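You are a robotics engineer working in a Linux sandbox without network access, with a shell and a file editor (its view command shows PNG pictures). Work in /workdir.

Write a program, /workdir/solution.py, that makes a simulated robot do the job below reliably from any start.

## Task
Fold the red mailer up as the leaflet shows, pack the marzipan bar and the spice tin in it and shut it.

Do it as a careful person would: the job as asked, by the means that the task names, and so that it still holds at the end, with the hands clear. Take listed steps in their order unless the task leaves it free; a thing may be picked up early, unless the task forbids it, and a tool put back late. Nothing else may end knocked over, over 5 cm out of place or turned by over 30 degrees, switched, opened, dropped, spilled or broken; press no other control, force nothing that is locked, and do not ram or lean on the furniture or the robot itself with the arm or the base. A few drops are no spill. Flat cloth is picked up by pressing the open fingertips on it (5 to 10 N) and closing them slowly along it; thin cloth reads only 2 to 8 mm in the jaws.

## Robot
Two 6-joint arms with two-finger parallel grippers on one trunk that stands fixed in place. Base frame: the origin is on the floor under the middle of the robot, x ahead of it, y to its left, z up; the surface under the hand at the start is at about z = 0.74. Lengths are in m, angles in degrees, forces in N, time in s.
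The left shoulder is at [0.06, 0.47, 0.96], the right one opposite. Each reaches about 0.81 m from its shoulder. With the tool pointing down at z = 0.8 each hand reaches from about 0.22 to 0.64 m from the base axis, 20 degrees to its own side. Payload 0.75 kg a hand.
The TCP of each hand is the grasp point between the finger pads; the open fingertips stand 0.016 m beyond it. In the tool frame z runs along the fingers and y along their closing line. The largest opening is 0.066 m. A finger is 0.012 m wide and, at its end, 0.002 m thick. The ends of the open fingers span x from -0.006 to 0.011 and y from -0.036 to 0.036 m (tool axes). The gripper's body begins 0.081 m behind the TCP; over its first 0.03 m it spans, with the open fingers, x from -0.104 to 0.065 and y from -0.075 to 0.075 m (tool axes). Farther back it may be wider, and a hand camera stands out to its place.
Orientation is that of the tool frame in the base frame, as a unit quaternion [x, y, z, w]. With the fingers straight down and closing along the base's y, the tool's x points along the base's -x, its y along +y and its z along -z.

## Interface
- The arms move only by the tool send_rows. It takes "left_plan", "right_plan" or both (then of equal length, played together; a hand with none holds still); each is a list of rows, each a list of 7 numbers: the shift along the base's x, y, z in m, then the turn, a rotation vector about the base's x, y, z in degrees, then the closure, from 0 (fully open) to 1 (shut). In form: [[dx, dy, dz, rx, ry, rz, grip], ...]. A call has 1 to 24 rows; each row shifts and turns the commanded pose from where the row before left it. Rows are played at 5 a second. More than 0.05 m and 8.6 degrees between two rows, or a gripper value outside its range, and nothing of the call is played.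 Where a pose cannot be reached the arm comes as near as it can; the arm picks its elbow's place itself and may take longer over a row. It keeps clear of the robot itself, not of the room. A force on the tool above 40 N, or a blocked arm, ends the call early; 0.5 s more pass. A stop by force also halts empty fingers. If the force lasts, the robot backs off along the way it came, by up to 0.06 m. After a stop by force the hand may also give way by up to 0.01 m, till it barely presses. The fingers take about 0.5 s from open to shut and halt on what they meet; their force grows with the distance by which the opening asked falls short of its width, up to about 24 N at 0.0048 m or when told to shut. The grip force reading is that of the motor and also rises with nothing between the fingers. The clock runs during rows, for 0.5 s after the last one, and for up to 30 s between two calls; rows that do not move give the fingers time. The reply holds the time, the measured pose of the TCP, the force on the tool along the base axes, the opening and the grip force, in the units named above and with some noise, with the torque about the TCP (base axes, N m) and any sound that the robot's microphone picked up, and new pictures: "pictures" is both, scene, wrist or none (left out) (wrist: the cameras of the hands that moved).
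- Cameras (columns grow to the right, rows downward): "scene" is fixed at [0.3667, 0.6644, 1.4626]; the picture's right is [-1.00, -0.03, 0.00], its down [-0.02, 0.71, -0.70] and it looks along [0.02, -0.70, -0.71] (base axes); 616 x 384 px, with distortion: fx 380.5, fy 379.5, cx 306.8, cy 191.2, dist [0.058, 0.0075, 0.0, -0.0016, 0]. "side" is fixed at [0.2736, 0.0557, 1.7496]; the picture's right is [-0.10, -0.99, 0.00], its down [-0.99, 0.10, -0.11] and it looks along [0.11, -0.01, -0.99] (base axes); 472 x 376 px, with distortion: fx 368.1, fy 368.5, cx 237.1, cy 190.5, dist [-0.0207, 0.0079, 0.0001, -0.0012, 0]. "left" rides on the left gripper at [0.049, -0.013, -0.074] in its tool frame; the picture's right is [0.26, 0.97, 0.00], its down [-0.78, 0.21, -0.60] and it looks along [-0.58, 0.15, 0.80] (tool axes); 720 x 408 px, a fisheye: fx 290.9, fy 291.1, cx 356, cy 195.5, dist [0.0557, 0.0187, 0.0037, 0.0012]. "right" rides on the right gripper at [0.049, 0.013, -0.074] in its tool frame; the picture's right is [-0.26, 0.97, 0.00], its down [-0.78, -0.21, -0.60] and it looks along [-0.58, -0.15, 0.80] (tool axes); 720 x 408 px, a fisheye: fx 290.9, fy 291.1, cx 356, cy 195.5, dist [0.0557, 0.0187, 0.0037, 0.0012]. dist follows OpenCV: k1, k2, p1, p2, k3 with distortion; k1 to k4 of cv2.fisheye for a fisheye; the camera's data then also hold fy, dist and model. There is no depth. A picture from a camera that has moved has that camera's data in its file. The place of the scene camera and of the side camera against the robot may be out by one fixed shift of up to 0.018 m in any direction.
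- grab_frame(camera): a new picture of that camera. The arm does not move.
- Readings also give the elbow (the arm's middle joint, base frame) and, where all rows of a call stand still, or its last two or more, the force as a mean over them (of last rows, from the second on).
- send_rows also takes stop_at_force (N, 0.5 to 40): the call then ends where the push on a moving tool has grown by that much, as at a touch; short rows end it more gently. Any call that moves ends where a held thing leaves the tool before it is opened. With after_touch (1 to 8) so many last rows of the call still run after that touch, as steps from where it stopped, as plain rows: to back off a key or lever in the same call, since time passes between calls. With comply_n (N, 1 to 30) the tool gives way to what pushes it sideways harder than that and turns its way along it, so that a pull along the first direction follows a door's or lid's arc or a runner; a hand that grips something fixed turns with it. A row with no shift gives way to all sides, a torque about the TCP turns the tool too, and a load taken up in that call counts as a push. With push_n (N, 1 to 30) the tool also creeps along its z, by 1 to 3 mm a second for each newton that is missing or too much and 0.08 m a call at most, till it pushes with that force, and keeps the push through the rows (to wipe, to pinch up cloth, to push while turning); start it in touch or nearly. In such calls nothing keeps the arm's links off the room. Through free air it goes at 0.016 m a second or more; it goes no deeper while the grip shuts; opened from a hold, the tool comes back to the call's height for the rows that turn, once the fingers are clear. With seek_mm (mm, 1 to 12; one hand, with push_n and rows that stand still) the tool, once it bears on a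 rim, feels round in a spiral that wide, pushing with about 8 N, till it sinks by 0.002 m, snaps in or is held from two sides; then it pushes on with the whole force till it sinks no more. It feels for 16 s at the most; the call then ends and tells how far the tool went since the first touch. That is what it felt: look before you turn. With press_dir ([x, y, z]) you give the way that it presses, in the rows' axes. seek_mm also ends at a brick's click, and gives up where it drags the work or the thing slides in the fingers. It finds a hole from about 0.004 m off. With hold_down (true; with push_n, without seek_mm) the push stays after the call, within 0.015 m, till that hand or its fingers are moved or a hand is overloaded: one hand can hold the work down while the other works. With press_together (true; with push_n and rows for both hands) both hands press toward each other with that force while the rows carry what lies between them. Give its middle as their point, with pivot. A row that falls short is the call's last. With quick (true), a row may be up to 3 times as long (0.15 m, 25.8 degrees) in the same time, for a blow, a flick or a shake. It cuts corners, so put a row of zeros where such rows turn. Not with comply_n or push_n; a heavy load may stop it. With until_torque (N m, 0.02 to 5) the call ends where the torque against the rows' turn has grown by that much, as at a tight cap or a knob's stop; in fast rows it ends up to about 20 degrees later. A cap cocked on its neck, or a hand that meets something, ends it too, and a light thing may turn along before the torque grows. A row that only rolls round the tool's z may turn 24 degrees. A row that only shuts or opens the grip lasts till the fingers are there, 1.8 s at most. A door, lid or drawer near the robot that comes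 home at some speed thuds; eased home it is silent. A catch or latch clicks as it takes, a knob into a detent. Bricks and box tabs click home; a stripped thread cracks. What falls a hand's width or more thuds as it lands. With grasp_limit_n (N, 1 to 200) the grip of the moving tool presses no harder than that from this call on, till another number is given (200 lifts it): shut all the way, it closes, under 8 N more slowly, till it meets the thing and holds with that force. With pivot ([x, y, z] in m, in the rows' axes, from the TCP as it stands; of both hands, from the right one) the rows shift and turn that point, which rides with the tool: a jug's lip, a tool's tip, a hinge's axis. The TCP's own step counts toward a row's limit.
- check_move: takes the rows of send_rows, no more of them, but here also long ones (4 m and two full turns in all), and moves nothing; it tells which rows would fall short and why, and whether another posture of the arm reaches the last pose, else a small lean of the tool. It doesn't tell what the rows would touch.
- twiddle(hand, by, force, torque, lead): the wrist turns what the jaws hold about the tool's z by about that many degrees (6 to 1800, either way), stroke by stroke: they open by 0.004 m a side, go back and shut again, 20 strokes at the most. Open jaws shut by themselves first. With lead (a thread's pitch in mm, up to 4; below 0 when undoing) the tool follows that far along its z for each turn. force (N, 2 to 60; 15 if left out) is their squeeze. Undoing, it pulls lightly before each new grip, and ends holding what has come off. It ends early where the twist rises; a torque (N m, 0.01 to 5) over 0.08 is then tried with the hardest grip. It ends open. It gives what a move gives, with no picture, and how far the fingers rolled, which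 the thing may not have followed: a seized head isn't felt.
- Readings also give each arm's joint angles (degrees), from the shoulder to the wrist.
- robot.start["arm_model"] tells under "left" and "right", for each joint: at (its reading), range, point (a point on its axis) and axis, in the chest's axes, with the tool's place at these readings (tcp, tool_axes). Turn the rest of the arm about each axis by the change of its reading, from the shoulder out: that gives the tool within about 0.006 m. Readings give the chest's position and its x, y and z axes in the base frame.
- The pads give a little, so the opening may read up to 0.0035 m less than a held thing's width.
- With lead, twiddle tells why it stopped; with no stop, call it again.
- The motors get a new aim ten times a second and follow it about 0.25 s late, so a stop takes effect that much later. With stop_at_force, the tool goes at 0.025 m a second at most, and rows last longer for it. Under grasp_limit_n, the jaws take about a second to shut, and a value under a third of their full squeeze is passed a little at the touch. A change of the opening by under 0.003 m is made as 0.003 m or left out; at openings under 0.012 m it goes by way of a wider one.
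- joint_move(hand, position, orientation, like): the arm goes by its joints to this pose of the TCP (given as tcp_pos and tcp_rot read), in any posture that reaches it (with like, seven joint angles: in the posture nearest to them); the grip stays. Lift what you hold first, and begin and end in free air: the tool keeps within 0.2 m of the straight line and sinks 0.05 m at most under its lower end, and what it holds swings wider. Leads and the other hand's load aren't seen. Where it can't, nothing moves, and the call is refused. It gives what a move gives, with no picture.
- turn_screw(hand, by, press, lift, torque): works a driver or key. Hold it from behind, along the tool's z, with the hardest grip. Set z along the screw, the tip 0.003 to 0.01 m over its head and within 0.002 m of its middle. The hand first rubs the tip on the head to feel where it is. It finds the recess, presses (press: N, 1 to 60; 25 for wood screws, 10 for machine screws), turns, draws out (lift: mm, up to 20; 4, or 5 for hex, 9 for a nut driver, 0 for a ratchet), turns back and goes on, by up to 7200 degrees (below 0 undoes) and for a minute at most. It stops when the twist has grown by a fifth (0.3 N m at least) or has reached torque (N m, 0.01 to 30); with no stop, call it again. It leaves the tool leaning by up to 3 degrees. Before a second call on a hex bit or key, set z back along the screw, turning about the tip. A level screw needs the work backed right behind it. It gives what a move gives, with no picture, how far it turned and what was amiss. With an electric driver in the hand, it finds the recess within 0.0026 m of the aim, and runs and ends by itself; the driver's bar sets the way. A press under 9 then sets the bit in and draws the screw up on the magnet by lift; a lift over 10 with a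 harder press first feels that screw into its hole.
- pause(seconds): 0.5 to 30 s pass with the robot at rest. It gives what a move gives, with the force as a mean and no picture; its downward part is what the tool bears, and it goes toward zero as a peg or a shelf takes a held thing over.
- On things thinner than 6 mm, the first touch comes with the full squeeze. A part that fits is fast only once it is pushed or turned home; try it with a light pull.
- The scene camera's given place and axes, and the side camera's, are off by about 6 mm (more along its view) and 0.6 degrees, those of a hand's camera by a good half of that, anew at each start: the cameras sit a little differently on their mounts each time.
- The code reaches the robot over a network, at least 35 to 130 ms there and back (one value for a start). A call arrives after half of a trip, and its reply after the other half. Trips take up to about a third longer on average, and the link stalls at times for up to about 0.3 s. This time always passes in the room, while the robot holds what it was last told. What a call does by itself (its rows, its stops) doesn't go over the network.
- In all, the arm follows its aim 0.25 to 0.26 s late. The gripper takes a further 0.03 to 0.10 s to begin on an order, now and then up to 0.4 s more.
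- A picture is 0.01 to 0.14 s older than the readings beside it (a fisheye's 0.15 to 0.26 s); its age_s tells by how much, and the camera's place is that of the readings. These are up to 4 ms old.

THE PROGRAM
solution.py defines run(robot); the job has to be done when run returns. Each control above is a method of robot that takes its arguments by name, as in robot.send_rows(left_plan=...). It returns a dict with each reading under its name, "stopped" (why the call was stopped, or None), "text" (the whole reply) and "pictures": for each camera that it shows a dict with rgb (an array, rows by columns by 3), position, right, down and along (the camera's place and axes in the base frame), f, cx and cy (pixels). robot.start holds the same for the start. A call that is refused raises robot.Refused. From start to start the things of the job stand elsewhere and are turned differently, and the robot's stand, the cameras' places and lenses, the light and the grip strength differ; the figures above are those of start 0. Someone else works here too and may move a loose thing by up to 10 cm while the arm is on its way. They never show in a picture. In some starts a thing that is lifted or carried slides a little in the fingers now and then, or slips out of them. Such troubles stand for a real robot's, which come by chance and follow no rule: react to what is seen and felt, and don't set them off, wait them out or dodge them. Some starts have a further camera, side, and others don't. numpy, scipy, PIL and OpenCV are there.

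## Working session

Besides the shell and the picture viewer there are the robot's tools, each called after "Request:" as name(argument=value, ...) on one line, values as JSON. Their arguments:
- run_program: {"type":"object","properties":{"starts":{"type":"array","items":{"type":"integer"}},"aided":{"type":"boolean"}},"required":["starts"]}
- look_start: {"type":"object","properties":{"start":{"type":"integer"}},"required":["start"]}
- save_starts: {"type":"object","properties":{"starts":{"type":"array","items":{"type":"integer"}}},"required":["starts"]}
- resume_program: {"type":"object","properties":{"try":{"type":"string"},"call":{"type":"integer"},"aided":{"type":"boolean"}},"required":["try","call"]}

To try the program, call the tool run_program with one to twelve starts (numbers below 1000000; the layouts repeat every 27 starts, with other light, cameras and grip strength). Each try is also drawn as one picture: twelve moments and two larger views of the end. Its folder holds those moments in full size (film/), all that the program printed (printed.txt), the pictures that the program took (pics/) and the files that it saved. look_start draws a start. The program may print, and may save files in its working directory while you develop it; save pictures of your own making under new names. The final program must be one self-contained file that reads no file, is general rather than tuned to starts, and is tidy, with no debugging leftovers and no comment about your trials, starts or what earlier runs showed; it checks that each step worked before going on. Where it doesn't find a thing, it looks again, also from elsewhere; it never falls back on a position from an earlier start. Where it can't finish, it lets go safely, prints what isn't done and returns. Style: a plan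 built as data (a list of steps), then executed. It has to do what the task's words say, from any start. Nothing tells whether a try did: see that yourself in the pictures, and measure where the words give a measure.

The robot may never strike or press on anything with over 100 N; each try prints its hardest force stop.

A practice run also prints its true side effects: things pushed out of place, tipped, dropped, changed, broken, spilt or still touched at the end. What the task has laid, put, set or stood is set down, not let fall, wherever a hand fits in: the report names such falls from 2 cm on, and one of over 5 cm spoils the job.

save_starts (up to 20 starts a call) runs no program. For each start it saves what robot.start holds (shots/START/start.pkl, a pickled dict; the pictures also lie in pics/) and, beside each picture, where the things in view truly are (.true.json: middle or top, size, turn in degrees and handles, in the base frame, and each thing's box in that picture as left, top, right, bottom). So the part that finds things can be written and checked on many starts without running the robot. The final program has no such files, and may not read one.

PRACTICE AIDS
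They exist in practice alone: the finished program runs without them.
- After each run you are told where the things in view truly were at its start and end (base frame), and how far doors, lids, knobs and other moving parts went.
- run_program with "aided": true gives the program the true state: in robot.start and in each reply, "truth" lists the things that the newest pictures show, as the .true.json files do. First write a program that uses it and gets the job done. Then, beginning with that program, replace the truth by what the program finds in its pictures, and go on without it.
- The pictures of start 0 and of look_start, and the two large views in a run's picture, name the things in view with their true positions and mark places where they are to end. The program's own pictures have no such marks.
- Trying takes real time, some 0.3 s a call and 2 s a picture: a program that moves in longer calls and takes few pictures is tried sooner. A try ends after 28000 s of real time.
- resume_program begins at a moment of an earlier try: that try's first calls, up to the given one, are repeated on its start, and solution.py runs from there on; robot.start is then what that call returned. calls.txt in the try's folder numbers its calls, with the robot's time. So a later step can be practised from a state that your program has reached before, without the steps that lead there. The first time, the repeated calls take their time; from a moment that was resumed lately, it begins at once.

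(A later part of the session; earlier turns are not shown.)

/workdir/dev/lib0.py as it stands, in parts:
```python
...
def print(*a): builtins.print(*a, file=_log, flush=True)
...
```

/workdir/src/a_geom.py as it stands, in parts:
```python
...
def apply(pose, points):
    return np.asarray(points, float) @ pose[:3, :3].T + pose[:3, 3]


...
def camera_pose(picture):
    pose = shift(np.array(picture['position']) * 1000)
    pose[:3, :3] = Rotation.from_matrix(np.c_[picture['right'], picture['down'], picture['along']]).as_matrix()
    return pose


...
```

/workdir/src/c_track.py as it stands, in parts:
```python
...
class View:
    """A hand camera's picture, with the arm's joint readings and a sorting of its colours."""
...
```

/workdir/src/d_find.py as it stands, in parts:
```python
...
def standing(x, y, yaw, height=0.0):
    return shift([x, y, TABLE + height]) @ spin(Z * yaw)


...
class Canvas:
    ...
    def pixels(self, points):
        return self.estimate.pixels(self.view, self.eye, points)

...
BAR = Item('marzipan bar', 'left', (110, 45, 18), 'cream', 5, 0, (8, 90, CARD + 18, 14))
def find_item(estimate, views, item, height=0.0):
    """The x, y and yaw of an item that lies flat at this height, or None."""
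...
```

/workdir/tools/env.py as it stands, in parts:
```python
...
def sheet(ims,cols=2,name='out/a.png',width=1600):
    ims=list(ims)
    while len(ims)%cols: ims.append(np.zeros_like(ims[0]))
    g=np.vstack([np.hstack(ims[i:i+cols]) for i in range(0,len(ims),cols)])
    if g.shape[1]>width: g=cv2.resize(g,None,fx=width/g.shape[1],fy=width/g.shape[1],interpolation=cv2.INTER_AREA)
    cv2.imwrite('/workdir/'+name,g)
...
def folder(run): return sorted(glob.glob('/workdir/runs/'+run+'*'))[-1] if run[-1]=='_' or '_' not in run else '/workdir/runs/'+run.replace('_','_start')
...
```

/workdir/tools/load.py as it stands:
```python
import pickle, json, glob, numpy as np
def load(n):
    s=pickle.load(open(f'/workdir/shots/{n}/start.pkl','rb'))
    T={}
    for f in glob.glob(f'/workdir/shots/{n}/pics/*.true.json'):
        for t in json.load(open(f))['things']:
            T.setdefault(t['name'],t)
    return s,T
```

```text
truly, parts that move: red mailer right back ear turns from 90 (shut) to 0 (open) degrees: 0 at the start, -8.8 to 161 on the way, 89.5 at the end; red mailer right lid wing turns from 90 (shut) to 0 (open) degrees: 0 at the start, 0 to 157.2 on the way, 92.7 at the end; red mailer back wall turns from 90 (shut) to 0 (open) degrees: -0 at the start, -0 to 145.5 on the way, 91.2 at the end; red mailer lid turns from 90 (shut) to 0 (open) degrees: -0 at the start, -5.1 to 91.5 on the way, 91.5 at the end; red mailer right outer wall turns from 90 (shut) to 0 (open) degrees: -0 at the start, -0.1 to 90.7 on the way, 89.6 at the end; red mailer right wall top turns from 90 (shut) to 0 (open) degrees: 0 at the start, 0 to 108.1 on the way, 94.5 at the end; red mailer right inner wall turns from 90 (shut) to 0 (open) degrees: 0 at the start, -0.1 to 111.7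 on the way, 85.1 at the end; red mailer tuck flap turns from 90 (shut) to 0 (open) degrees: -0 at the start, -0.5 to 115.5 on the way, 88.1 at the end
The mailer is folded, packed and shut.

start 45: the program ran to its end; ended at 1350 s after 720 calls; force stops 0; side effects: none; picture: runs/062_start45/film.png
truly, at the start (base frame, m): red mailer middle [0.303, 0.016, 0.741], turned -110.0 degrees; marzipan bar middle [0.46, 0.365, 0.749], turned 30.0 degrees; red mailer inside top [0.307, 0.015, 0.743], turned -110.0 degrees; spice tin middle [0.328, -0.312, 0.749], turned -165.0 degrees; red mailer left inner wall middle [0.372, 0.203, 0.741], turned to 0.0 degrees (shut 90.0, open 0.0); red mailer left wall top middle [0.36, 0.171, 0.741], turned to 0.0 degrees (shut 90.0, open 0.0); red mailer left outer wall middle [0.348, 0.138, 0.741], turned to -0.0 degrees (shut 90.0, open 0.0); red mailer left back ear middle [0.426, 0.099, 0.741], turned to 0.0 degrees (shut 90.0, open 0.0); red mailer left front ear middle [0.263, 0.159, 0.741], turned to -0.0 degrees (shut 90.0, open 0.0); red mailer left lid wing middle [0.505, 0.06, 0.741], turned to 0.0 degrees (shut 90.0, open 0.0); red mailer right outer wall middle [0.259, -0.106, 0.741], turned to -0.0 degrees (shut 90.0, open 0.0); red mailer right wall top middle [0.247, -0.138, 0.741], turned to 0.0 degrees (shut 90.0, open 0.0); red mailer right back ear middle [0.344, -0.126, 0.741], turned to 0.0 degrees (shut 90.0, open 0.0); red mailer right inner wall middle [0.235, -0.171, 0.741], turned to 0.0 degrees (shut 90.0, open 0.0); red mailer right front ear middle [0.181, -0.067, 0.741], turned to -0.0 degrees (shut 90.0, open 0.0); red mailer back wall middle [0.386, -0.014, 0.741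], turned to -0.0 degrees (shut 90.0, open 0.0)
truly, at the end (base frame, m): red mailer middle [0.406, -0.009, 0.741], turned -90.0 degrees; marzipan bar middle [0.414, -0.009, 0.77], turned 89.0 degrees; red mailer inside top [0.41, -0.009, 0.743], turned -90.0 degrees; spice tin middle [0.408, -0.007, 0.752], turned 180.0 degrees; red mailer left wall top middle [0.406, 0.086, 0.805], turned to 85.7 degrees (shut 90.0, open 0.0); red mailer right wall top middle [0.406, -0.104, 0.805], turned to 83.0 degrees (shut 90.0, open 0.0); red mailer left outer wall middle [0.406, 0.089, 0.773], turned to 89.6 degrees (shut 90.0, open 0.0); red mailer right outer wall middle [0.406, -0.108, 0.773], turned to 89.6 degrees (shut 90.0, open 0.0); red mailer left front ear middle [0.374, 0.086, 0.772], turned to 89.7 degrees (shut 90.0, open 0.0); red mailer left inner wall middle [0.406, 0.082, 0.774], turned to 93.7 degrees (shut 90.0, open 0.0); red mailer right front ear middle [0.374, -0.104, 0.772], turned to 89.5 degrees (shut 90.0, open 0.0); red mailer left back ear middle [0.437, 0.086, 0.771], turned to 89.7 degrees (shut 90.0, open 0.0); red mailer right inner wall middle [0.406, -0.1, 0.774], turned to 96.3 degrees (shut 90.0, open 0.0); red mailer left lid wing middle [0.407, 0.078, 0.779], turned to 90.9 degrees (shut 90.0, open 0.0); red mailer right lid wing middle [0.407, -0.095, 0.779], turned to 91.5 degrees (shut 90.0, open 0.0); red mailer lid middle [0.407, -0.009, 0.802], turned to 91.5 degrees (shut 90.0, open 0.0)
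truly, parts that move: red mailer left inner wall turns from 90 (shut) to 0 (open) degrees: 0 at the start, -0.1 to 115.2 on the way, 93.7 at the end; red mailer left wall top turns from 90 (shut) to 0 (open) degrees: 0 at the start, 0 to 104.5 on the way, 85.7 at the end; red mailer left outer wall turns from 90 (shut) to 0 (open) degrees: -0 at the start, -0.1 to 90.5 on the way, 89.6 at the end; red mailer left back ear turns from 90 (shut) to 0 (open) degrees: 0 at the start, -22.5 to 164.7 on the way, 89.7 at the end; red mailer left front ear turns from 90 (shut) to 0 (open) degrees: -0 at the start, -14.6 to 169.4 on the way, 89.7 at the end; red mailer left lid wing turns from 90 (shut) to 0 (open) degrees: 0 at the start, 0 to 154.7 on the way, 90.9 at the end; red mailer right outer wall turns from 90 (shut) to 0 (open) degrees: -0 at the start, -0.1 to 90.7 on the way, 89.6 at the end; red mailer right wall top turns from 90 (shut) to 0 (open) degrees: 0 at the start, 0 to 110.8 on the way, 83 at the end
The mailer is folded, packed and shut.

start 46: the program ran to its end; ended at 1378 s after 731 calls; force stops 0; side effects: none; picture: runs/062_start46/film.png
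truly, at the start (base frame, m): red mailer middle [0.322, 0.05, 0.741], turned -81.0 degrees; marzipan bar middle [0.379, 0.379, 0.749], turned -18.0 degrees; red mailer inside top [0.326, 0.05, 0.743], turned -81.0 degrees; spice tin middle [0.38, -0.367, 0.749], turned -171.0 degrees; red mailer right front ear middle [0.255, -0.083, 0.741], turned to -0.0 degrees (shut 90.0, open 0.0); red mailer right outer wall middle [0.342, -0.079, 0.741], turned to -0.0 degrees (shut 90.0, open 0.0); red mailer right wall top middle [0.348, -0.113, 0.741], turned to 0.0 degrees (shut 90.0, open 0.0); red mailer right inner wall middle [0.353, -0.147, 0.741], turned to 0.0 degrees (shut 90.0, open 0.0); red mailer left outer wall middle [0.301, 0.178, 0.741], turned to -0.0 degrees (shut 90.0, open 0.0); red mailer left wall top middle [0.296, 0.212, 0.741], turned to 0.0 degrees (shut 90.0, open 0.0); red mailer left inner wall middle [0.29, 0.246, 0.741], turned to 0.0 degrees (shut 90.0, open 0.0); red mailer left back ear middle [0.388, 0.182, 0.741], turned to 0.0 degrees (shut 90.0, open 0.0); red mailer front wall middle [0.235, 0.036, 0.741], turned to 0.0 degrees (shut 90.0, open 0.0); red mailer left front ear middle [0.217, 0.154, 0.741], turned to -0.0 degrees (shut 90.0, open 0.0); red mailer right back ear middle [0.426, -0.055, 0.741], turned to 0.0 degrees (shut 90.0, open 0.0); red mailer back wall middle [0.409, 0.063, 0.741], turned to -0.0 degrees (shut 90.0, open 0.0)
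truly, at the end (base frame, m): red mailer middle [0.403, -0.007, 0.741], turned -91.0 degrees; marzipan bar middle [0.407, -0.007, 0.77], turned -92.0 degrees; spice tin middle [0.403, -0.01, 0.752], turned -1.0 degrees; red mailer right wall top middle [0.4, -0.102, 0.804], turned to 93.8 degrees (shut 90.0, open 0.0); red mailer left wall top middle [0.405, 0.088, 0.805], turned to 85.3 degrees (shut 90.0, open 0.0); red mailer right outer wall middle [0.4, -0.105, 0.773], turned to 89.6 degrees (shut 90.0, open 0.0); red mailer left outer wall middle [0.405, 0.092, 0.773], turned to 89.6 degrees (shut 90.0, open 0.0); red mailer right front ear middle [0.369, -0.101, 0.772], turned to 89.5 degrees (shut 90.0, open 0.0); red mailer left front ear middle [0.373, 0.089, 0.772], turned to 90.0 degrees (shut 90.0, open 0.0); red mailer left inner wall middle [0.405, 0.085, 0.774], turned to 94.0 degrees (shut 90.0, open 0.0); red mailer right inner wall middle [0.4, -0.098, 0.773], turned to 85.5 degrees (shut 90.0, open 0.0); red mailer left back ear middle [0.436, 0.087, 0.771], turned to 90.0 degrees (shut 90.0, open 0.0); red mailer left lid wing middle [0.406, 0.08, 0.779], turned to 90.0 degrees (shut 90.0, open 0.0); red mailer right lid wing middle [0.402, -0.093, 0.779], turned to 91.2 degrees (shut 90.0, open 0.0); red mailer lid middle [0.403, -0.007, 0.802], turned to 91.5 degrees (shut 90.0, open 0.0); red mailer tuck flap middle [0.349, -0.005, 0.772], turned to 88.1 degrees (shut 90.0, open 0.0)
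truly, parts that move: red mailer right front ear turns from 90 (shut) to 0 (open) degrees: -0 at the start, -17.1 to 161.8 on the way, 89.5 at the end; red mailer right outer wall turns from 90 (shut) to 0 (open) degrees: -0 at the start, -0.1 to 90.7 on the way, 89.6 at the end; red mailer right wall top turns from 90 (shut) to 0 (open) degrees: 0 at the start, 0 to 102.6 on the way, 93.8 at the end; red mailer right inner wall turns from 90 (shut) to 0 (open) degrees: 0 at the start, -0.1 to 116.2 on the way, 85.5 at the end; red mailer left outer wall turns from 90 (shut) to 0 (open) degrees: -0 at the start, -0 to 90.5 on the way, 89.6 at the end; red mailer left wall top turns from 90 (shut) to 0 (open) degrees: 0 at the start, 0 to 109.8 on the way, 85.3 at the end; red mailer left inner wall turns from 90 (shut) to 0 (open) degrees: 0 at the start, -0.1 to 111.4 on the way, 94 at the end; red mailer left back ear turns from 90 (shut) to 0 (open) degrees: 0 at the start, -21.1 to 164.6 on the way, 90 at the end
The mailer is folded, packed and shut.

start 47: the program ran to its end; ended at 1318 s after 685 calls; force stops 0; side effects: none; picture: runs/062_start47/film.png
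truly, at the start (base frame, m): red mailer middle [0.353, 0.016, 0.741], turned -94.0 degrees; marzipan bar middle [0.4, 0.388, 0.749], turned -38.0 degrees; red mailer inside top [0.357, 0.016, 0.743], turned -94.0 degrees; spice tin middle [0.433, -0.27, 0.749], turned -153.0 degrees; red mailer left inner wall middle [0.367, 0.215, 0.741], turned to 0.0 degrees (shut 90.0, open 0.0); red mailer left wall top middle [0.365, 0.181, 0.741], turned to 0.0 degrees (shut 90.0, open 0.0); red mailer left outer wall middle [0.362, 0.146, 0.741], turned to -0.0 degrees (shut 90.0, open 0.0); red mailer left back ear middle [0.448, 0.13, 0.741], turned to 0.0 degrees (shut 90.0, open 0.0); red mailer right wall top middle [0.341, -0.148, 0.741], turned to 0.0 degrees (shut 90.0, open 0.0); red mailer right outer wall middle [0.343, -0.113, 0.741], turned to -0.0 degrees (shut 90.0, open 0.0); red mailer left lid wing middle [0.535, 0.113, 0.741], turned to 0.0 degrees (shut 90.0, open 0.0); red mailer right inner wall middle [0.338, -0.182, 0.741], turned to 0.0 degrees (shut 90.0, open 0.0); red mailer right front ear middle [0.258, -0.097, 0.741], turned to -0.0 degrees (shut 90.0, open 0.0); red mailer left front ear middle [0.275, 0.142, 0.741], turned to -0.0 degrees (shut 90.0, open 0.0); red mailer right back ear middle [0.43, -0.11, 0.741], turned to 0.0 degrees (shut 90.0, open 0.0); red mailer back wall middle [0.441, 0.01, 0.741], turned to -0.0 degrees (shut 90.0, open 0.0)
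truly, at the end (base frame, m): red mailer middle [0.416, -0.009, 0.741], turned -89.0 degrees; marzipan bar middle [0.3, 0.373, 0.749], turned -91.0 degrees; red mailer inside top [0.42, -0.009, 0.743], turned -89.0 degrees; spice tin middle [0.418, -0.013, 0.752], turned 1.0 degrees; red mailer left lid wing middle [0.467, 0.102, 0.86], turned to 13.9 degrees (shut 90.0, open 0.0); red mailer right lid wing middle [0.476, -0.118, 0.86], turned to 0.5 degrees (shut 90.0, open 0.0); red mailer left wall top middle [0.415, 0.086, 0.805], turned to 80.8 degrees (shut 90.0, open 0.0); red mailer right wall top middle [0.418, -0.104, 0.805], turned to 81.1 degrees (shut 90.0, open 0.0); red mailer left front ear middle [0.383, 0.086, 0.772], turned to 89.5 degrees (shut 90.0, open 0.0); red mailer right front ear middle [0.386, -0.105, 0.772], turned to 89.5 degrees (shut 90.0, open 0.0); red mailer left outer wall middle [0.415, 0.09, 0.773], turned to 89.6 degrees (shut 90.0, open 0.0); red mailer left inner wall middle [0.415, 0.083, 0.775], turned to 98.5 degrees (shut 90.0, open 0.0); red mailer right outer wall middle [0.418, -0.107, 0.773], turned to 89.6 degrees (shut 90.0, open 0.0); red mailer right inner wall middle [0.418, -0.1, 0.775], turned to 98.1 degrees (shut 90.0, open 0.0); red mailer left back ear middle [0.447, 0.087, 0.772], turned to 89.5 degrees (shut 90.0, open 0.0); red mailer right back ear middle [0.45, -0.103, 0.772], turned to 89.5 degrees (shut 90.0, open 0.0)
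truly, parts that move: red mailer left inner wall turns from 90 (shut) to 0 (open) degrees: 0 at the start, -0.1 to 105.8 on the way, 98.5 at the end; red mailer left wall top turns from 90 (shut) to 0 (open) degrees: 0 at the start, 0 to 104.5 on the way, 80.8 at the end; red mailer left outer wall turns from 90 (shut) to 0 (open) degrees: -0 at the start, -0.1 to 90.5 on the way, 89.6 at the end; red mailer left back ear turns from 90 (shut) to 0 (open) degrees: 0 at the start, -23.3 to 166.3 on the way, 89.5 at the end; red mailer right wall top turns from 90 (shut) to 0 (open) degrees: 0 at the start, 0 to 104.5 on the way, 81.1 at the end; red mailer right outer wall turns from 90 (shut) to 0 (open) degrees: -0 at the start, -0.1 to 90.6 on the way, 89.6 at the end; red mailer left lid wing turns from 90 (shut) to 0 (open) degrees: 0 at the start, 0 to 38.6 on the way, 13.9 at the end; red mailer right inner wall turns from 90 (shut) to 0 (open) degrees: 0 at the start, -0.1 to 109.9 on the way, 98.1 at the end
pack the marzipan bar: the marzipan bar is not where it was
pack the marzipan bar: the marzipan bar is not where it was
pack the marzipan bar: the marzipan bar is not where it was
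pack the marzipan bar: the marzipan bar is not where it was
pack the marzipan bar: the marzipan bar is not where it was
Not done: pack the marzipan bar, fold the left wing in, fold the right wing in, bend the tuck flap, shut the lid

start 48: the program ran to its end; ended at 1382 s after 731 calls; force stops 0; side effects: none; picture: runs/062_start48/film.png
truly, at the start (base frame, m): red mailer middle [0.318, 0.035, 0.741], turned -93.0 degrees; marzipan bar middle [0.519, 0.273, 0.749], turned 12.0 degrees; red mailer inside top [0.322, 0.035, 0.743], turned -93.0 degrees; spice tin middle [0.44, -0.33, 0.749], turned 166.0 degrees; red mailer right wall top middle [0.31, -0.13, 0.741], turned to 0.0 degrees (shut 90.0, open 0.0); red mailer right outer wall middle [0.312, -0.095, 0.741], turned to -0.0 degrees (shut 90.0, open 0.0); red mailer right inner wall middle [0.309, -0.164, 0.741], turned to 0.0 degrees (shut 90.0, open 0.0); red mailer left wall top middle [0.325, 0.199, 0.741], turned to 0.0 degrees (shut 90.0, open 0.0); red mailer left inner wall middle [0.326, 0.234, 0.741], turned to 0.0 degrees (shut 90.0, open 0.0); red mailer left outer wall middle [0.323, 0.165, 0.741], turned to -0.0 degrees (shut 90.0, open 0.0); red mailer right back ear middle [0.399, -0.089, 0.741], turned to 0.0 degrees (shut 90.0, open 0.0); red mailer left back ear middle [0.409, 0.151, 0.741], turned to 0.0 degrees (shut 90.0, open 0.0); red mailer right front ear middle [0.226, -0.081, 0.741], turned to -0.0 degrees (shut 90.0, open 0.0); red mailer left front ear middle [0.236, 0.158, 0.741], turned to -0.0 degrees (shut 90.0, open 0.0); red mailer left lid wing middle [0.497, 0.137, 0.741], turned to 0.0 degrees (shut 90.0, open 0.0); red mailer right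 lid wing middle [0.487, -0.083, 0.741], turned to 0.0 degrees (shut 90.0, open 0.0)
truly, at the end (base frame, m): red mailer middle [0.41, 0.003, 0.741], turned -88.0 degrees; marzipan bar middle [0.411, -0.004, 0.77], turned 90.0 degrees; red mailer inside top [0.414, 0.003, 0.743], turned -88.0 degrees; spice tin middle [0.414, -0.001, 0.752], turned 1.0 degrees; red mailer left wall top middle [0.407, 0.098, 0.804], turned to 94.7 degrees (shut 90.0, open 0.0); red mailer right wall top middle [0.413, -0.093, 0.805], turned to 82.7 degrees (shut 90.0, open 0.0); red mailer left outer wall middle [0.407, 0.101, 0.773], turned to 89.6 degrees (shut 90.0, open 0.0); red mailer right outer wall middle [0.413, -0.096, 0.773], turned to 89.6 degrees (shut 90.0, open 0.0); red mailer left front ear middle [0.375, 0.097, 0.772], turned to 89.5 degrees (shut 90.0, open 0.0); red mailer right front ear middle [0.381, -0.094, 0.772], turned to 89.5 degrees (shut 90.0, open 0.0); red mailer left back ear middle [0.438, 0.098, 0.771], turned to 89.5 degrees (shut 90.0, open 0.0); red mailer left inner wall middle [0.407, 0.094, 0.773], turned to 85.1 degrees (shut 90.0, open 0.0); red mailer right inner wall middle [0.413, -0.089, 0.774], turned to 96.6 degrees (shut 90.0, open 0.0); red mailer right back ear middle [0.444, -0.092, 0.771], turned to 89.5 degrees (shut 90.0, open 0.0); red mailer left lid wing middle [0.408, 0.089, 0.779], turned to 91.8 degrees (shut 90.0, open 0.0); red mailer right lid wing middle [0.413, -0.083, 0.779], turned to 94.1 degrees (shut 90.0, open 0.0)
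truly, parts that move: red mailer right wall top turns from 90 (shut) to 0 (open) degrees: 0 at the start, 0 to 104.9 on the way, 82.7 at the end; red mailer right outer wall turns from 90 (shut) to 0 (open) degrees: -0 at the start, -0 to 90.6 on the way, 89.6 at the end; red mailer right inner wall turns from 90 (shut) to 0 (open) degrees: 0 at the start, 0 to 111.8 on the way, 96.6 at the end; red mailer left wall top turns from 90 (shut) to 0 (open) degrees: 0 at the start, 0 to 108.1 on the way, 94.7 at the end; red mailer left inner wall turns from 90 (shut) to 0 (open) degrees: 0 at the start, -0.1 to 111.5 on the way, 85.1 at the end; red mailer left outer wall turns from 90 (shut) to 0 (open) degrees: -0 at the start, -0.1 to 90.5 on the way, 89.6 at the end; red mailer right back ear turns from 90 (shut) to 0 (open) degrees: 0 at the start, -8.9 to 161.1 on the way, 89.5 at the end; red mailer left back ear turns from 90 (shut) to 0 (open) degrees: 0 at the start, -21.8 to 163.3 on the way, 89.5 at the end
The mailer is folded, packed and shut.

start 49: the program ran to its end; ended at 1382 s after 727 calls; force stops 0; side effects: none; picture: runs/062_start49/film.png
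truly, at the start (base frame, m): red mailer middle [0.34, 0.001, 0.741], turned -57.0 degrees; marzipan bar middle [0.338, 0.316, 0.749], turned -46.0 degrees; red mailer inside top [0.344, 0.004, 0.743], turned -57.0 degrees; spice tin middle [0.447, -0.291, 0.749], turned -159.0 degrees; red mailer left back ear middle [0.348, 0.149, 0.741], turned to 0.0 degrees (shut 90.0, open 0.0); red mailer left outer wall middle [0.27, 0.111, 0.741], turned to -0.0 degrees (shut 90.0, open 0.0); red mailer left wall top middle [0.251, 0.14, 0.741], turned to 0.0 degrees (shut 90.0, open 0.0); red mailer left inner wall middle [0.232, 0.169, 0.741], turned to 0.0 degrees (shut 90.0, open 0.0); red mailer left lid wing middle [0.428, 0.189, 0.741], turned to 0.0 degrees (shut 90.0, open 0.0); red mailer front wall middle [0.266, -0.046, 0.741], turned to 0.0 degrees (shut 90.0, open 0.0); red mailer back wall middle [0.414, 0.049, 0.741], turned to -0.0 degrees (shut 90.0, open 0.0); red mailer right front ear middle [0.332, -0.146, 0.741], turned to -0.0 degrees (shut 90.0, open 0.0); red mailer left front ear middle [0.202, 0.055, 0.741], turned to -0.0 degrees (shut 90.0, open 0.0); red mailer lid middle [0.487, 0.096, 0.741], turned to -0.0 degrees (shut 90.0, open 0.0); red mailer right outer wall middle [0.411, -0.108, 0.741], turned to -0.0 degrees (shut 90.0, open 0.0); red mailer right wall top middle [0.429, -0.137, 0.741], turned to 0.0 degrees (shut 90.0, open 0.0)
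truly, at the end (base frame, m): red mailer middle [0.401, 0.0, 0.741], turned -92.0 degrees; marzipan bar middle [0.409, -0.003, 0.77], turned -92.0 degrees; red mailer inside top [0.405, 0.0, 0.743], turned -92.0 degrees; spice tin middle [0.405, -0.002, 0.752], turned 178.0 degrees; red mailer left wall top middle [0.404, 0.095, 0.805], turned to 82.5 degrees (shut 90.0, open 0.0); red mailer right wall top middle [0.398, -0.095, 0.804], turned to 94.6 degrees (shut 90.0, open 0.0); red mailer left outer wall middle [0.405, 0.098, 0.773], turned to 89.6 degrees (shut 90.0, open 0.0); red mailer right outer wall middle [0.398, -0.099, 0.773], turned to 89.6 degrees (shut 90.0, open 0.0); red mailer left front ear middle [0.373, 0.096, 0.772], turned to 89.5 degrees (shut 90.0, open 0.0); red mailer right front ear middle [0.367, -0.094, 0.772], turned to 89.5 degrees (shut 90.0, open 0.0); red mailer left inner wall middle [0.404, 0.091, 0.774], turned to 96.8 degrees (shut 90.0, open 0.0); red mailer right back ear middle [0.429, -0.096, 0.771], turned to 89.5 degrees (shut 90.0, open 0.0); red mailer right inner wall middle [0.399, -0.092, 0.773], turned to 84.9 degrees (shut 90.0, open 0.0); red mailer left back ear middle [0.435, 0.094, 0.771], turned to 89.5 degrees (shut 90.0, open 0.0); red mailer left lid wing middle [0.405, 0.086, 0.779], turned to 91.7 degrees (shut 90.0, open 0.0); red mailer right lid wing middle [0.4, -0.085, 0.779], turned to 95.8 degrees (shut 90.0, open 0.0)
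truly, parts that move: red mailer left back ear turns from 90 (shut) to 0 (open) degrees: 0 at the start, -20.4 to 163.7 on the way, 89.5 at the end; red mailer left outer wall turns from 90 (shut) to 0 (open) degrees: -0 at the start, -0 to 90.4 on the way, 89.6 at the end; red mailer left wall top turns from 90 (shut) to 0 (open) degrees: 0 at the start, 0 to 104.3 on the way, 82.5 at the end; red mailer left inner wall turns from 90 (shut) to 0 (open) degrees: 0 at the start, -0.1 to 113 on the way, 96.8 at the end; red mailer left lid wing turns from 90 (shut) to 0 (open) degrees: 0 at the start, 0 to 155.9 on the way, 91.7 at the end; red mailer front wall turns from 90 (shut) to 0 (open) degrees: 0 at the start, 0 to 141 on the way, 89.3 at the end; red mailer back wall turns from 90 (shut) to 0 (open) degrees: -0 at the start, -0 to 145.1 on the way, 91.2 at the end; red mailer right front ear turns from 90 (shut) to 0 (open) degrees: -0 at the start, -12.6 to 164.4 on the way, 89.5 at the end
The mailer is folded, packed and shut.

start 50: the program ran to its end; ended at 1338 s after 723 calls; force stops 0; side effects: none; picture: runs/062_start50/film.png
truly, at the start (base frame, m): red mailer middle [0.31, -0.029, 0.741], turned -80.0 degrees; marzipan bar middle [0.45, 0.364, 0.749], turned 29.0 degrees; red mailer inside top [0.314, -0.028, 0.743], turned -80.0 degrees; spice tin middle [0.486, -0.34, 0.749], turned 171.0 degrees; red mailer left wall top middle [0.282, 0.133, 0.741], turned to 0.0 degrees (shut 90.0, open 0.0); red mailer left back ear middle [0.375, 0.104, 0.741], turned to 0.0 degrees (shut 90.0, open 0.0); red mailer left outer wall middle [0.288, 0.099, 0.741], turned to -0.0 degrees (shut 90.0, open 0.0); red mailer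 left inner wall middle [0.276, 0.167, 0.741], turned to 0.0 degrees (shut 90.0, open 0.0); red mailer left lid wing middle [0.464, 0.109, 0.741], turned to 0.0 degrees (shut 90.0, open 0.0); red mailer left front ear middle [0.204, 0.074, 0.741], turned to -0.0 degrees (shut 90.0, open 0.0); red mailer back wall middle [0.397, -0.014, 0.741], turned to -0.0 degrees (shut 90.0, open 0.0); red mailer lid middle [0.482, 0.001, 0.741], turned to -0.0 degrees (shut 90.0, open 0.0); red mailer front wall middle [0.224, -0.044, 0.741], turned to 0.0 degrees (shut 90.0, open 0.0); red mailer right wall top middle [0.338, -0.192, 0.741], turned to 0.0 degrees (shut 90.0, open 0.0); red mailer right outer wall middle [0.332, -0.157, 0.741], turned to -0.0 degrees (shut 90.0, open 0.0); red mailer right inner wall middle [0.344, -0.225, 0.741], turned to 0.0 degrees (shut 90.0, open 0.0)
truly, at the end (base frame, m): red mailer middle [0.404, 0.0, 0.741], turned -90.0 degrees; marzipan bar middle [0.41, 0.001, 0.77], turned 90.0 degrees; red mailer inside top [0.408, 0.0, 0.743], turned -90.0 degrees; spice tin middle [0.406, -0.003, 0.752], turned 0.0 degrees; red mailer right wall top middle [0.404, -0.095, 0.805], turned to 84.7 degrees (shut 90.0, open 0.0); red mailer left wall top middle [0.404, 0.095, 0.804], turned to 94.1 degrees (shut 90.0, open 0.0); red mailer right outer wall middle [0.404, -0.099, 0.773], turned to 89.6 degrees (shut 90.0, open 0.0); red mailer left outer wall middle [0.404, 0.098, 0.773], turned to 89.6 degrees (shut 90.0, open 0.0); red mailer right front ear middle [0.373, -0.095, 0.772], turned to 89.5 degrees (shut 90.0, open 0.0); red mailer right inner wall middle [0.404, -0.092, 0.774], turned to 94.6 degrees (shut 90.0, open 0.0); red mailer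 right back ear middle [0.435, -0.095, 0.771], turned to 89.5 degrees (shut 90.0, open 0.0); red mailer left front ear middle [0.372, 0.095, 0.772], turned to 90.0 degrees (shut 90.0, open 0.0); red mailer left inner wall middle [0.404, 0.091, 0.773], turned to 85.2 degrees (shut 90.0, open 0.0); red mailer right lid wing middle [0.405, -0.085, 0.779], turned to 94.5 degrees (shut 90.0, open 0.0); red mailer left lid wing middle [0.405, 0.086, 0.779], turned to 92.3 degrees (shut 90.0, open 0.0); red mailer lid middle [0.404, 0.0, 0.802], turned to 91.2 degrees (shut 90.0, open 0.0)
truly, parts that move: red mailer left wall top turns from 90 (shut) to 0 (open) degrees: 0 at the start, 0 to 106.2 on the way, 94.1 at the end; red mailer left back ear turns from 90 (shut) to 0 (open) degrees: 0 at the start, -22.1 to 163.6 on the way, 90 at the end; red mailer left outer wall turns from 90 (shut) to 0 (open) degrees: -0 at the start, -0.1 to 90.5 on the way, 89.6 at the end; red mailer left inner wall turns from 90 (shut) to 0 (open) degrees: 0 at the start, -0.1 to 107.3 on the way, 85.2 at the end; red mailer left lid wing turns from 90 (shut) to 0 (open) degrees: 0 at the start, 0 to 157.2 on the way, 92.3 at the end; red mailer left front ear turns from 90 (shut) to 0 (open) degrees: -0 at the start, -14.6 to 169.9 on the way, 90 at the end; red mailer back wall turns from 90 (shut) to 0 (open) degrees: -0 at the start, -0 to 145.8 on the way, 91.2 at the end; red mailer lid turns from 90 (shut) to 0 (open) degrees: -0 at the start, -5.1 to 91.2 on the way, 91.2 at the end
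The mailer is folded, packed and shut.

start 51: the program ran to its end; ended at 1423 s after 759 calls; force stops 0; side effects: none; picture: runs/062_start51/film.png
truly, at the start (base frame, m): red mailer middle [0.298, -0.027, 0.741], turned -99.0 degrees; marzipan bar middle [0.441, 0.357, 0.749], turned 18.0 degrees; red mailer inside top [0.302, -0.028, 0.743], turned -99.0 degrees; spice tin middle [0.348, -0.334, 0.749], turned -141.0 degrees; red mailer right back ear middle [0.365, -0.159, 0.741], turned to 0.0 degrees (shut 90.0, open 0.0); red mailer right outer wall middle [0.278, -0.156, 0.741], turned to -0.0 degrees (shut 90.0, open 0.0); red mailer right wall top middle [0.273, -0.19, 0.741], turned to 0.0 degrees (shut 90.0, open 0.0); red mailer right inner wall middle [0.267, -0.224, 0.741], turned to 0.0 degrees (shut 90.0, open 0.0); red mailer back wall middle [0.385, -0.041, 0.741], turned to -0.0 degrees (shut 90.0, open 0.0); red mailer right lid wing middle [0.454, -0.163, 0.741], turned to 0.0 degrees (shut 90.0, open 0.0); red mailer right front ear middle [0.194, -0.132, 0.741], turned to -0.0 degrees (shut 90.0, open 0.0); red mailer left outer wall middle [0.318, 0.101, 0.741], turned to -0.0 degrees (shut 90.0, open 0.0); red mailer left front ear middle [0.231, 0.105, 0.741], turned to -0.0 degrees (shut 90.0, open 0.0); red mailer lid middle [0.471, -0.054, 0.741], turned to -0.0 degrees (shut 90.0, open 0.0); red mailer left wall top middle [0.324, 0.136, 0.741], turned to 0.0 degrees (shut 90.0, open 0.0); red mailer front wall middle [0.212, -0.014, 0.741], turned to 0.0 degrees (shut 90.0, open 0.0)
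truly, at the end (base frame, m): red mailer middle [0.414, -0.009, 0.741], turned -95.0 degrees; marzipan bar middle [0.419, -0.004, 0.77], turned -96.0 degrees; spice tin middle [0.416, -0.011, 0.752], turned 175.0 degrees; red mailer right wall top middle [0.406, -0.103, 0.804], turned to 93.1 degrees (shut 90.0, open 0.0); red mailer left wall top middle [0.421, 0.086, 0.804], turned to 94.1 degrees (shut 90.0, open 0.0); red mailer right outer wall middle [0.406, -0.107, 0.773], turned to 89.6 degrees (shut 90.0, open 0.0); red mailer left outer wall middle [0.421, 0.09, 0.773], turned to 89.6 degrees (shut 90.0, open 0.0); red mailer right front ear middle [0.374, -0.101, 0.772], turned to 89.7 degrees (shut 90.0, open 0.0); red mailer right inner wall middle [0.406, -0.1, 0.773], turned to 86.2 degrees (shut 90.0, open 0.0); red mailer left front ear middle [0.39, 0.089, 0.772], turned to 89.7 degrees (shut 90.0, open 0.0); red mailer left inner wall middle [0.421, 0.083, 0.773], turned to 85.7 degrees (shut 90.0, open 0.0); red mailer left back ear middle [0.452, 0.084, 0.771], turned to 89.7 degrees (shut 90.0, open 0.0); red mailer right lid wing middle [0.408, -0.094, 0.779], turned to 92.9 degrees (shut 90.0, open 0.0); red mailer left lid wing middle [0.422, 0.077, 0.779], turned to 92.4 degrees (shut 90.0, open 0.0); red mailer lid middle [0.414, -0.009, 0.802], turned to 91.5 degrees (shut 90.0, open 0.0); red mailer tuck flap middle [0.36, -0.004, 0.772], turned to 88.1 degrees (shut 90.0, open 0.0)
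truly, parts that move: red mailer right back ear turns from 90 (shut) to 0 (open) degrees: 0 at the start, -10.5 to 162.9 on the way, 89.7 at the end; red mailer right outer wall turns from 90 (shut) to 0 (open) degrees: -0 at the start, -0 to 90.6 on the way, 89.6 at the end; red mailer right wall top turns from 90 (shut) to 0 (open) degrees: 0 at the start, 0 to 104.8 on the way, 93.1 at the end; red mailer right inner wall turns from 90 (shut) to 0 (open) degrees: 0 at the start, 0 to 112.7 on the way, 86.2 at the end; red mailer back wall turns from 90 (shut) to 0 (open) degrees: -0 at the start, -0 to 146.6 on the way, 91.2 at the end; red mailer right lid wing turns from 90 (shut) to 0 (open) degrees: 0 at the start, 0 to 158.3 on the way, 92.9 at the end; red mailer right front ear turns from 90 (shut) to 0 (open) degrees: -0 at the start, -12 to 163.9 on the way, 89.7 at the end; red mailer left outer wall turns from 90 (shut) to 0 (open) degrees: -0 at the start, -0.1 to 90.4 on the way, 89.6 at the end
The mailer is folded, packed and shut.

start 52: the program ran to its end; ended at 1417 s after 752 calls; force stops 0; side effects: none; picture: runs/062_start52/film.png
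truly, at the start (base frame, m): red mailer middle [0.363, 0.003, 0.741], turned -63.0 degrees; marzipan bar middle [0.492, 0.294, 0.749], turned -37.0 degrees; red mailer inside top [0.367, 0.005, 0.743], turned -63.0 degrees; spice tin middle [0.363, -0.292, 0.749], turned -152.0 degrees; red mailer left wall top middle [0.289, 0.151, 0.741], turned to 0.0 degrees (shut 90.0, open 0.0); red mailer left outer wall middle [0.305, 0.12, 0.741], turned to -0.0 degrees (shut 90.0, open 0.0); red mailer left inner wall middle [0.274, 0.181, 0.741], turned to 0.0 degrees (shut 90.0, open 0.0); red mailer left back ear middle [0.387, 0.149, 0.741], turned to 0.0 degrees (shut 90.0, open 0.0); red mailer front wall middle [0.285, -0.036, 0.741], turned to 0.0 degrees (shut 90.0, open 0.0); red mailer right front ear middle [0.34, -0.143, 0.741], turned to -0.0 degrees (shut 90.0, open 0.0); red mailer left front ear middle [0.232, 0.072, 0.741], turned to -0.0 degrees (shut 90.0, open 0.0); red mailer left lid wing middle [0.47, 0.18, 0.741], turned to 0.0 degrees (shut 90.0, open 0.0); red mailer back wall middle [0.442, 0.043, 0.741], turned to -0.0 degrees (shut 90.0, open 0.0); red mailer right outer wall middle [0.422, -0.113, 0.741], turned to -0.0 degrees (shut 90.0, open 0.0); red mailer right wall top middle [0.437, -0.144, 0.741], turned to 0.0 degrees (shut 90.0, open 0.0); red mailer right inner wall middle [0.452, -0.175, 0.741], turned to 0.0 degrees (shut 90.0, open 0.0)
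truly, at the end (base frame, m): red mailer middle [0.402, 0.001, 0.741], turned -90.0 degrees; marzipan bar middle [0.408, 0.0, 0.77], turned -90.0 degrees; red mailer inside top [0.406, 0.001, 0.743], turned -90.0 degrees; spice tin middle [0.407, 0.002, 0.752], turned -1.0 degrees; red mailer right wall top middle [0.401, -0.094, 0.804], turned to 94.1 degrees (shut 90.0, open 0.0); red mailer left wall top middle [0.403, 0.096, 0.805], turned to 85.6 degrees (shut 90.0, open 0.0); red mailer right outer wall middle [0.401, -0.097, 0.773], turned to 89.6 degrees (shut 90.0, open 0.0); red mailer left outer wall middle [0.403, 0.1, 0.773], turned to 89.6 degrees (shut 90.0, open 0.0); red mailer right front ear middle [0.37, -0.094, 0.772], turned to 89.5 degrees (shut 90.0, open 0.0); red mailer left front ear middle [0.371, 0.097, 0.772], turned to 89.5 degrees (shut 90.0, open 0.0); red mailer right back ear middle [0.432, -0.094, 0.771], turned to 89.5 degrees (shut 90.0, open 0.0); red mailer right inner wall middle [0.401, -0.09, 0.773], turned to 85.2 degrees (shut 90.0, open 0.0); red mailer left inner wall middle [0.403, 0.093, 0.774], turned to 93.7 degrees (shut 90.0, open 0.0); red mailer left back ear middle [0.434, 0.096, 0.771], turned to 89.5 degrees (shut 90.0, open 0.0); red mailer left lid wing middle [0.404, 0.088, 0.779], turned to 90.0 degrees (shut 90.0, open 0.0); red mailer right lid wing middle [0.402, -0.084, 0.779], turned to 95.8 degrees (shut 90.0, open 0.0)
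truly, parts that move: red mailer left wall top turns from 90 (shut) to 0 (open) degrees: 0 at the start, 0 to 104.6 on the way, 85.6 at the end; red mailer left outer wall turns from 90 (shut) to 0 (open) degrees: -0 at the start, -0.1 to 90.4 on the way, 89.6 at the end; red mailer left inner wall turns from 90 (shut) to 0 (open) degrees: 0 at the start, -0.1 to 109.3 on the way, 93.7 at the end; red mailer left back ear turns from 90 (shut) to 0 (open) degrees: 0 at the start, -21.3 to 162.6 on the way, 89.5 at the end; red mailer front wall turns from 90 (shut) to 0 (open) degrees: 0 at the start, 0 to 142.9 on the way, 89.2 at the end; red mailer right front ear turns from 90 (shut) to 0 (open) degrees: -0 at the start, -17.8 to 160 on the way, 89.5 at the end; red mailer left front ear turns from 90 (shut) to 0 (open) degrees: -0 at the start, -17.8 to 165.6 on the way, 89.5 at the end; red mailer left lid wing turns from 90 (shut) to 0 (open) degrees: 0 at the start, 0 to 154.4 on the way, 90 at the end
The mailer is folded, packed and shut.

start 53: the program ran to its end; ended at 1354 s after 721 calls; force stops 0; side effects: none; picture: runs/062_start53/film.png
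truly, at the start (base frame, m): red mailer middle [0.324, 0.055, 0.741], turned -115.0 degrees; marzipan bar middle [0.284, 0.278, 0.749], turned 22.0 degrees; red mailer inside top [0.327, 0.053, 0.743], turned -115.0 degrees; spice tin middle [0.494, -0.298, 0.749], turned 164.0 degrees; red mailer right back ear middle [0.351, -0.09, 0.741], turned to 0.0 degrees (shut 90.0, open 0.0); red mailer right wall top middle [0.253, -0.094, 0.741], turned to 0.0 degrees (shut 90.0, open 0.0); red mailer right inner wall middle [0.239, -0.125, 0.741], turned to 0.0 degrees (shut 90.0, open 0.0); red mailer right outer wall middle [0.268, -0.063, 0.741], turned to -0.0 degrees (shut 90.0, open 0.0); red mailer right lid wing middle [0.435, -0.119, 0.741], turned to 0.0 degrees (shut 90.0, open 0.0); red mailer left wall top middle [0.394, 0.204, 0.741], turned to 0.0 degrees (shut 90.0, open 0.0); red mailer left outer wall middle [0.379, 0.173, 0.741], turned to -0.0 degrees (shut 90.0, open 0.0); red mailer left front ear middle [0.296, 0.2, 0.741], turned to -0.0 degrees (shut 90.0, open 0.0); red mailer left inner wall middle [0.408, 0.235, 0.741], turned to 0.0 degrees (shut 90.0, open 0.0); red mailer back wall middle [0.403, 0.017, 0.741], turned to -0.0 degrees (shut 90.0, open 0.0); red mailer right front ear middle [0.194, -0.017, 0.741], turned to -0.0 degrees (shut 90.0, open 0.0); red mailer left back ear middle [0.453, 0.127, 0.741], turned to 0.0 degrees (shut 90.0, open 0.0)
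truly, at the end (base frame, m): red mailer middle [0.405, 0.004, 0.741], turned -91.0 degrees; marzipan bar middle [0.411, 0.006, 0.77], turned -90.0 degrees; red mailer inside top [0.409, 0.004, 0.743], turned -91.0 degrees; spice tin middle [0.406, 0.003, 0.752], turned -1.0 degrees; red mailer left wall top middle [0.406, 0.099, 0.804], turned to 93.9 degrees (shut 90.0, open 0.0); red mailer right wall top middle [0.404, -0.091, 0.804], turned to 93.2 degrees (shut 90.0, open 0.0); red mailer left outer wall middle [0.406, 0.103, 0.773], turned to 89.6 degrees (shut 90.0, open 0.0); red mailer right outer wall middle [0.404, -0.094, 0.773], turned to 89.6 degrees (shut 90.0, open 0.0); red mailer left front ear middle [0.374, 0.1, 0.772], turned to 89.5 degrees (shut 90.0, open 0.0); red mailer left back ear middle [0.437, 0.099, 0.771], turned to 89.5 degrees (shut 90.0, open 0.0); red mailer left inner wall middle [0.406, 0.096, 0.773], turned to 85.4 degrees (shut 90.0, open 0.0); red mailer right front ear middle [0.372, -0.091, 0.772], turned to 89.6 degrees (shut 90.0, open 0.0); red mailer right back ear middle [0.435, -0.091, 0.771], turned to 89.5 degrees (shut 90.0, open 0.0); red mailer right inner wall middle [0.404, -0.087, 0.773], turned to 86.2 degrees (shut 90.0, open 0.0); red mailer left lid wing middle [0.407, 0.09, 0.779], turned to 92.4 degrees (shut 90.0, open 0.0); red mailer right lid wing middle [0.405, -0.081, 0.779], turned to 93.9 degrees (shut 90.0, open 0.0)
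truly, parts that move: red mailer right back ear turns from 90 (shut) to 0 (open) degrees: 0 at the start, -10.2 to 161.9 on the way, 89.5 at the end; red mailer right wall top turns from 90 (shut) to 0 (open) degrees: 0 at the start, 0 to 105.6 on the way, 93.2 at the end; red mailer right inner wall turns from 90 (shut) to 0 (open) degrees: 0 at the start, 0 to 111 on the way, 86.2 at the end; red mailer right outer wall turns from 90 (shut) to 0 (open) degrees: -0 at the start, -0.1 to 90.6 on the way, 89.6 at the end; red mailer right lid wing turns from 90 (shut) to 0 (open) degrees: 0 at the start, 0 to 159.3 on the way, 93.9 at the end; red mailer left wall top turns from 90 (shut) to 0 (open) degrees: 0 at the start, 0 to 106.5 on the way, 93.9 at the end; red mailer left outer wall turns from 90 (shut) to 0 (open) degrees: -0 at the start, -0 to 90.4 on the way, 89.6 at the end; red mailer left front ear turns from 90 (shut) to 0 (open) degrees: -0 at the start, -16.9 to 164.7 on the way, 89.5 at the end
The mailer is folded, packed and shut.
```

```bash
cd /workdir; d=runs/062_start47; ls $d; ls $d/pics | wc -l; grep -n "" $d/calls.txt | sed -n '572,610p' | cut -c1-70; ls $d/pics | sort -n | tail -62 | tr '\n' ' '
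```

```text
calls.txt
film
film.png
pics
printed.txt
solution.py
362
572:572 1093.3 s grab_frame
573:573 1099.0 s send_rows
574:574 1104.0 s send_rows
575:575 1104.1 s grab_frame
576:576 1104.3 s grab_frame
577:577 1108.3 s send_rows
578:578 1108.5 s grab_frame
579:579 1108.7 s grab_frame
580:580 1114.8 s send_rows
581:581 1117.3 s send_rows
582:582 1122.8 s send_rows
583:583 1128.1 s send_rows
584:584 1128.3 s grab_frame
585:585 1131.3 s send_rows
586:586 1131.5 s grab_frame
587:587 1132.7 s send_rows
588:588 1133.5 s send_rows
589:589 1139.0 s send_rows
590:590 1141.4 s send_rows
591:591 1141.5 s grab_frame
592:592 1141.8 s grab_frame
593:593 1145.7 s send_rows
594:594 1145.9 s grab_frame
595:595 1146.1 s grab_frame
596:596 1151.0 s send_rows
597:597 1151.2 s grab_frame
598:598 1151.4 s grab_frame
599:599 1154.2 s send_rows
600:600 1154.3 s grab_frame
601:601 1154.5 s grab_frame
602:602 1160.7 s send_rows
603:603 1166.2 s send_rows
604:604 1169.0 s send_rows
605:605 1169.2 s grab_frame
606:606 1172.2 s send_rows
607:607 1172.3 s grab_frame
608:608 1173.4 s send_rows
609:609 1174.2 s send_rows
610:610 1179.7 s send_rows
678_right.json 678_right.png 683_left.json 683_left.png 685_left.json 685_left.png 690_left.json 690_left.png 691_right.json 691_right.png 693_left.json 693_left.png 694_right.json 694_right.png 696_left.json 696_left.png 697_right.json 697_right.png 699_left.json 699_left.png 700_right.json 700_right.png 704_left.json 704_left.png 706_left.json 706_left.png 711_left.json 711_left.png 712_right.json 712_right.png 714_left.json 714_left.png 715_right.json 715_right.png 718_left.json 718_left.png 719_right.json 719_right.png 721_left.json 721_left.png 722_right.json 722_right.png 726_left.json 726_left.png 728_left.json 728_left.png 733_left.json 733_left.png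 734_right.json 734_right.png 736_left.json 736_left.png 737_right.json 737_right.png 739_left.json 739_left.png 740_right.json 740_right.png 742_left.json 742_left.png 743_right.json 743_right.png 
```

```bash
cd /workdir; d=runs/062_start47; ls $d/pics | grep png | sort -n | head -34 | tr '\n' ' '; ls $d/pics | grep png | sort -n | tail -52 | head -6 | tr '\n' ' '; cut -c1-600 $d/pics/683_left.json | tr -d '\n ' | cut -c1-700; cat > /tmp/s.py <<'E'
exec(open('/workdir/tools/env.py').read())
d='/workdir/runs/062_start47/pics/'
sheet([cv2.imread(d+'%d_left.png'%n) for n in (683,685,726,728)],2,width=1200)
E
python3 /tmp/s.py
```

```text
000_left.png 000_right.png 000_scene.png 000_side.png 004_left.png 005_right.png 008_left.png 009_right.png 011_left.png 012_right.png 015_left.png 016_right.png 020_right.png 022_right.png 027_right.png 033_right.png 039_right.png 043_left.png 045_left.png 051_left.png 059_left.png 065_left.png 068_left.png 069_right.png 079_left.png 080_right.png 082_left.png 083_right.png 087_left.png 088_right.png 144_left.png 145_right.png 147_left.png 148_right.png 633_left.png 634_right.png 639_left.png 641_left.png 646_left.png 647_right.png {"position":[0.343,0.3731,1.0877],"right":[0.9655,0.2595,0.0186],"down":[0.1968,-0.7754,0.6],"along":[0.1703,-0.5756,-0.7998],"f":290.9,"cx":356.0,"cy":195.5,"fy":291.1,"dist":[0.0557,0.0187,0.0037,0.0012],"model":"fisheye","age_s":0.203}
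```

View /workdir/out/a.png

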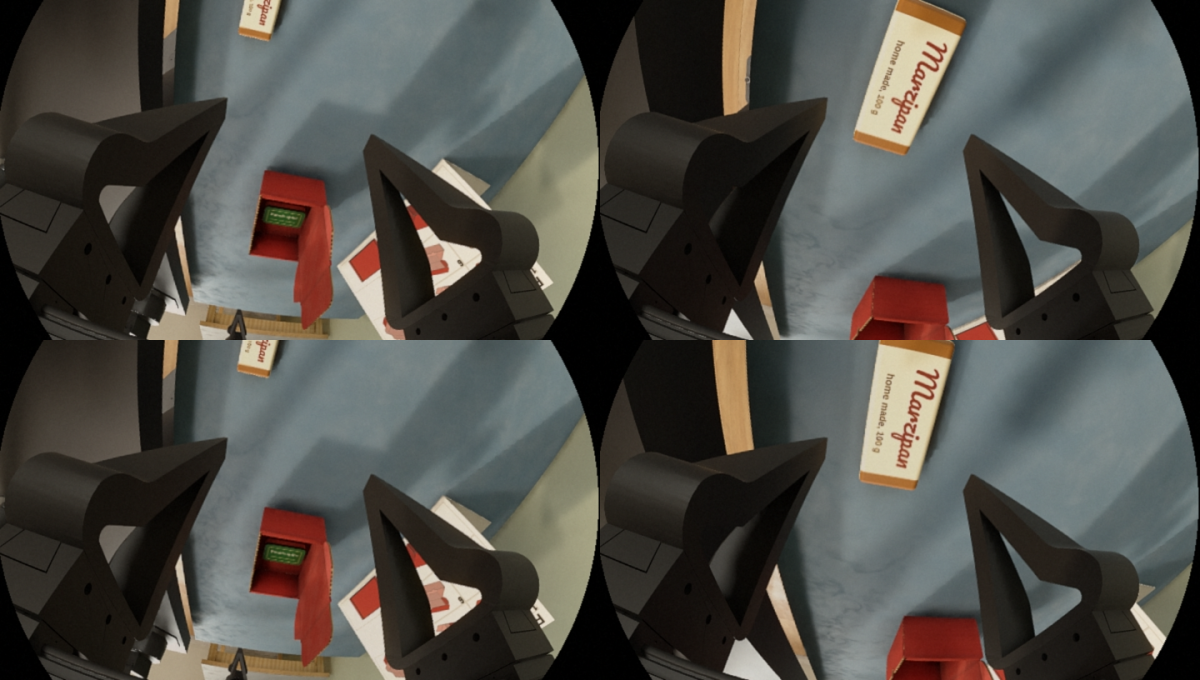

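```bash
cd /workdir; cat > /tmp/s.py <<'E'
exec(open('/workdir/tools/env.py').read())
d0,e=pickle.load(open(folder('060_34')+'/state_0437.pkl','rb'))[:2]
class Raw(Estimate):
    def camera(s,v): return camera_pose(v.picture)
def raw(d,n,h='left',w=66):
    p=json.load(open('%s/%03d_%s.json'%(d,n,h))); p['rgb']=cv2.imread('%s/%03d_%s.png'%(d,n,h))[...,::-1].copy()
    return View(h,p,None,w,e['mounts'][h])
E=Raw(e['mounts'])
if __name__=='__main__':
  ims=[]
  for n in (43,45,51,683,685,726,728):
    v=raw('/workdir/runs/062_start47/pics',n)
    p=find_item(E,[v],BAR); print(n,p)
    im=v.picture['rgb'][...,::-1].copy()//2; im[v.cream]+=np.uint8([0,127,0]); im[v.red]=(0,0,255); im[v.table]+=np.uint8([127,0,0])
    if p is not None: cv2.polylines(im,[cv2.convexHull(np.int32(E.pixels(v,E.camera(v),apply(standing(*p),BAR.corners))))],True,(255,255,255))
    if n in (45,51,683,685): ims.append(im)
  sheet(ims,2,width=1200)
E
python3 /tmp/s.py
```

```text
43 [407.0 389.5 -45.8]
45 [399.0 390.0 -38.2]
51 [397.5 390.5 -37.9]
683 [312.0 374.5 83.2]
685 None
726 [306.0 374.0 93.0]
728 None
```

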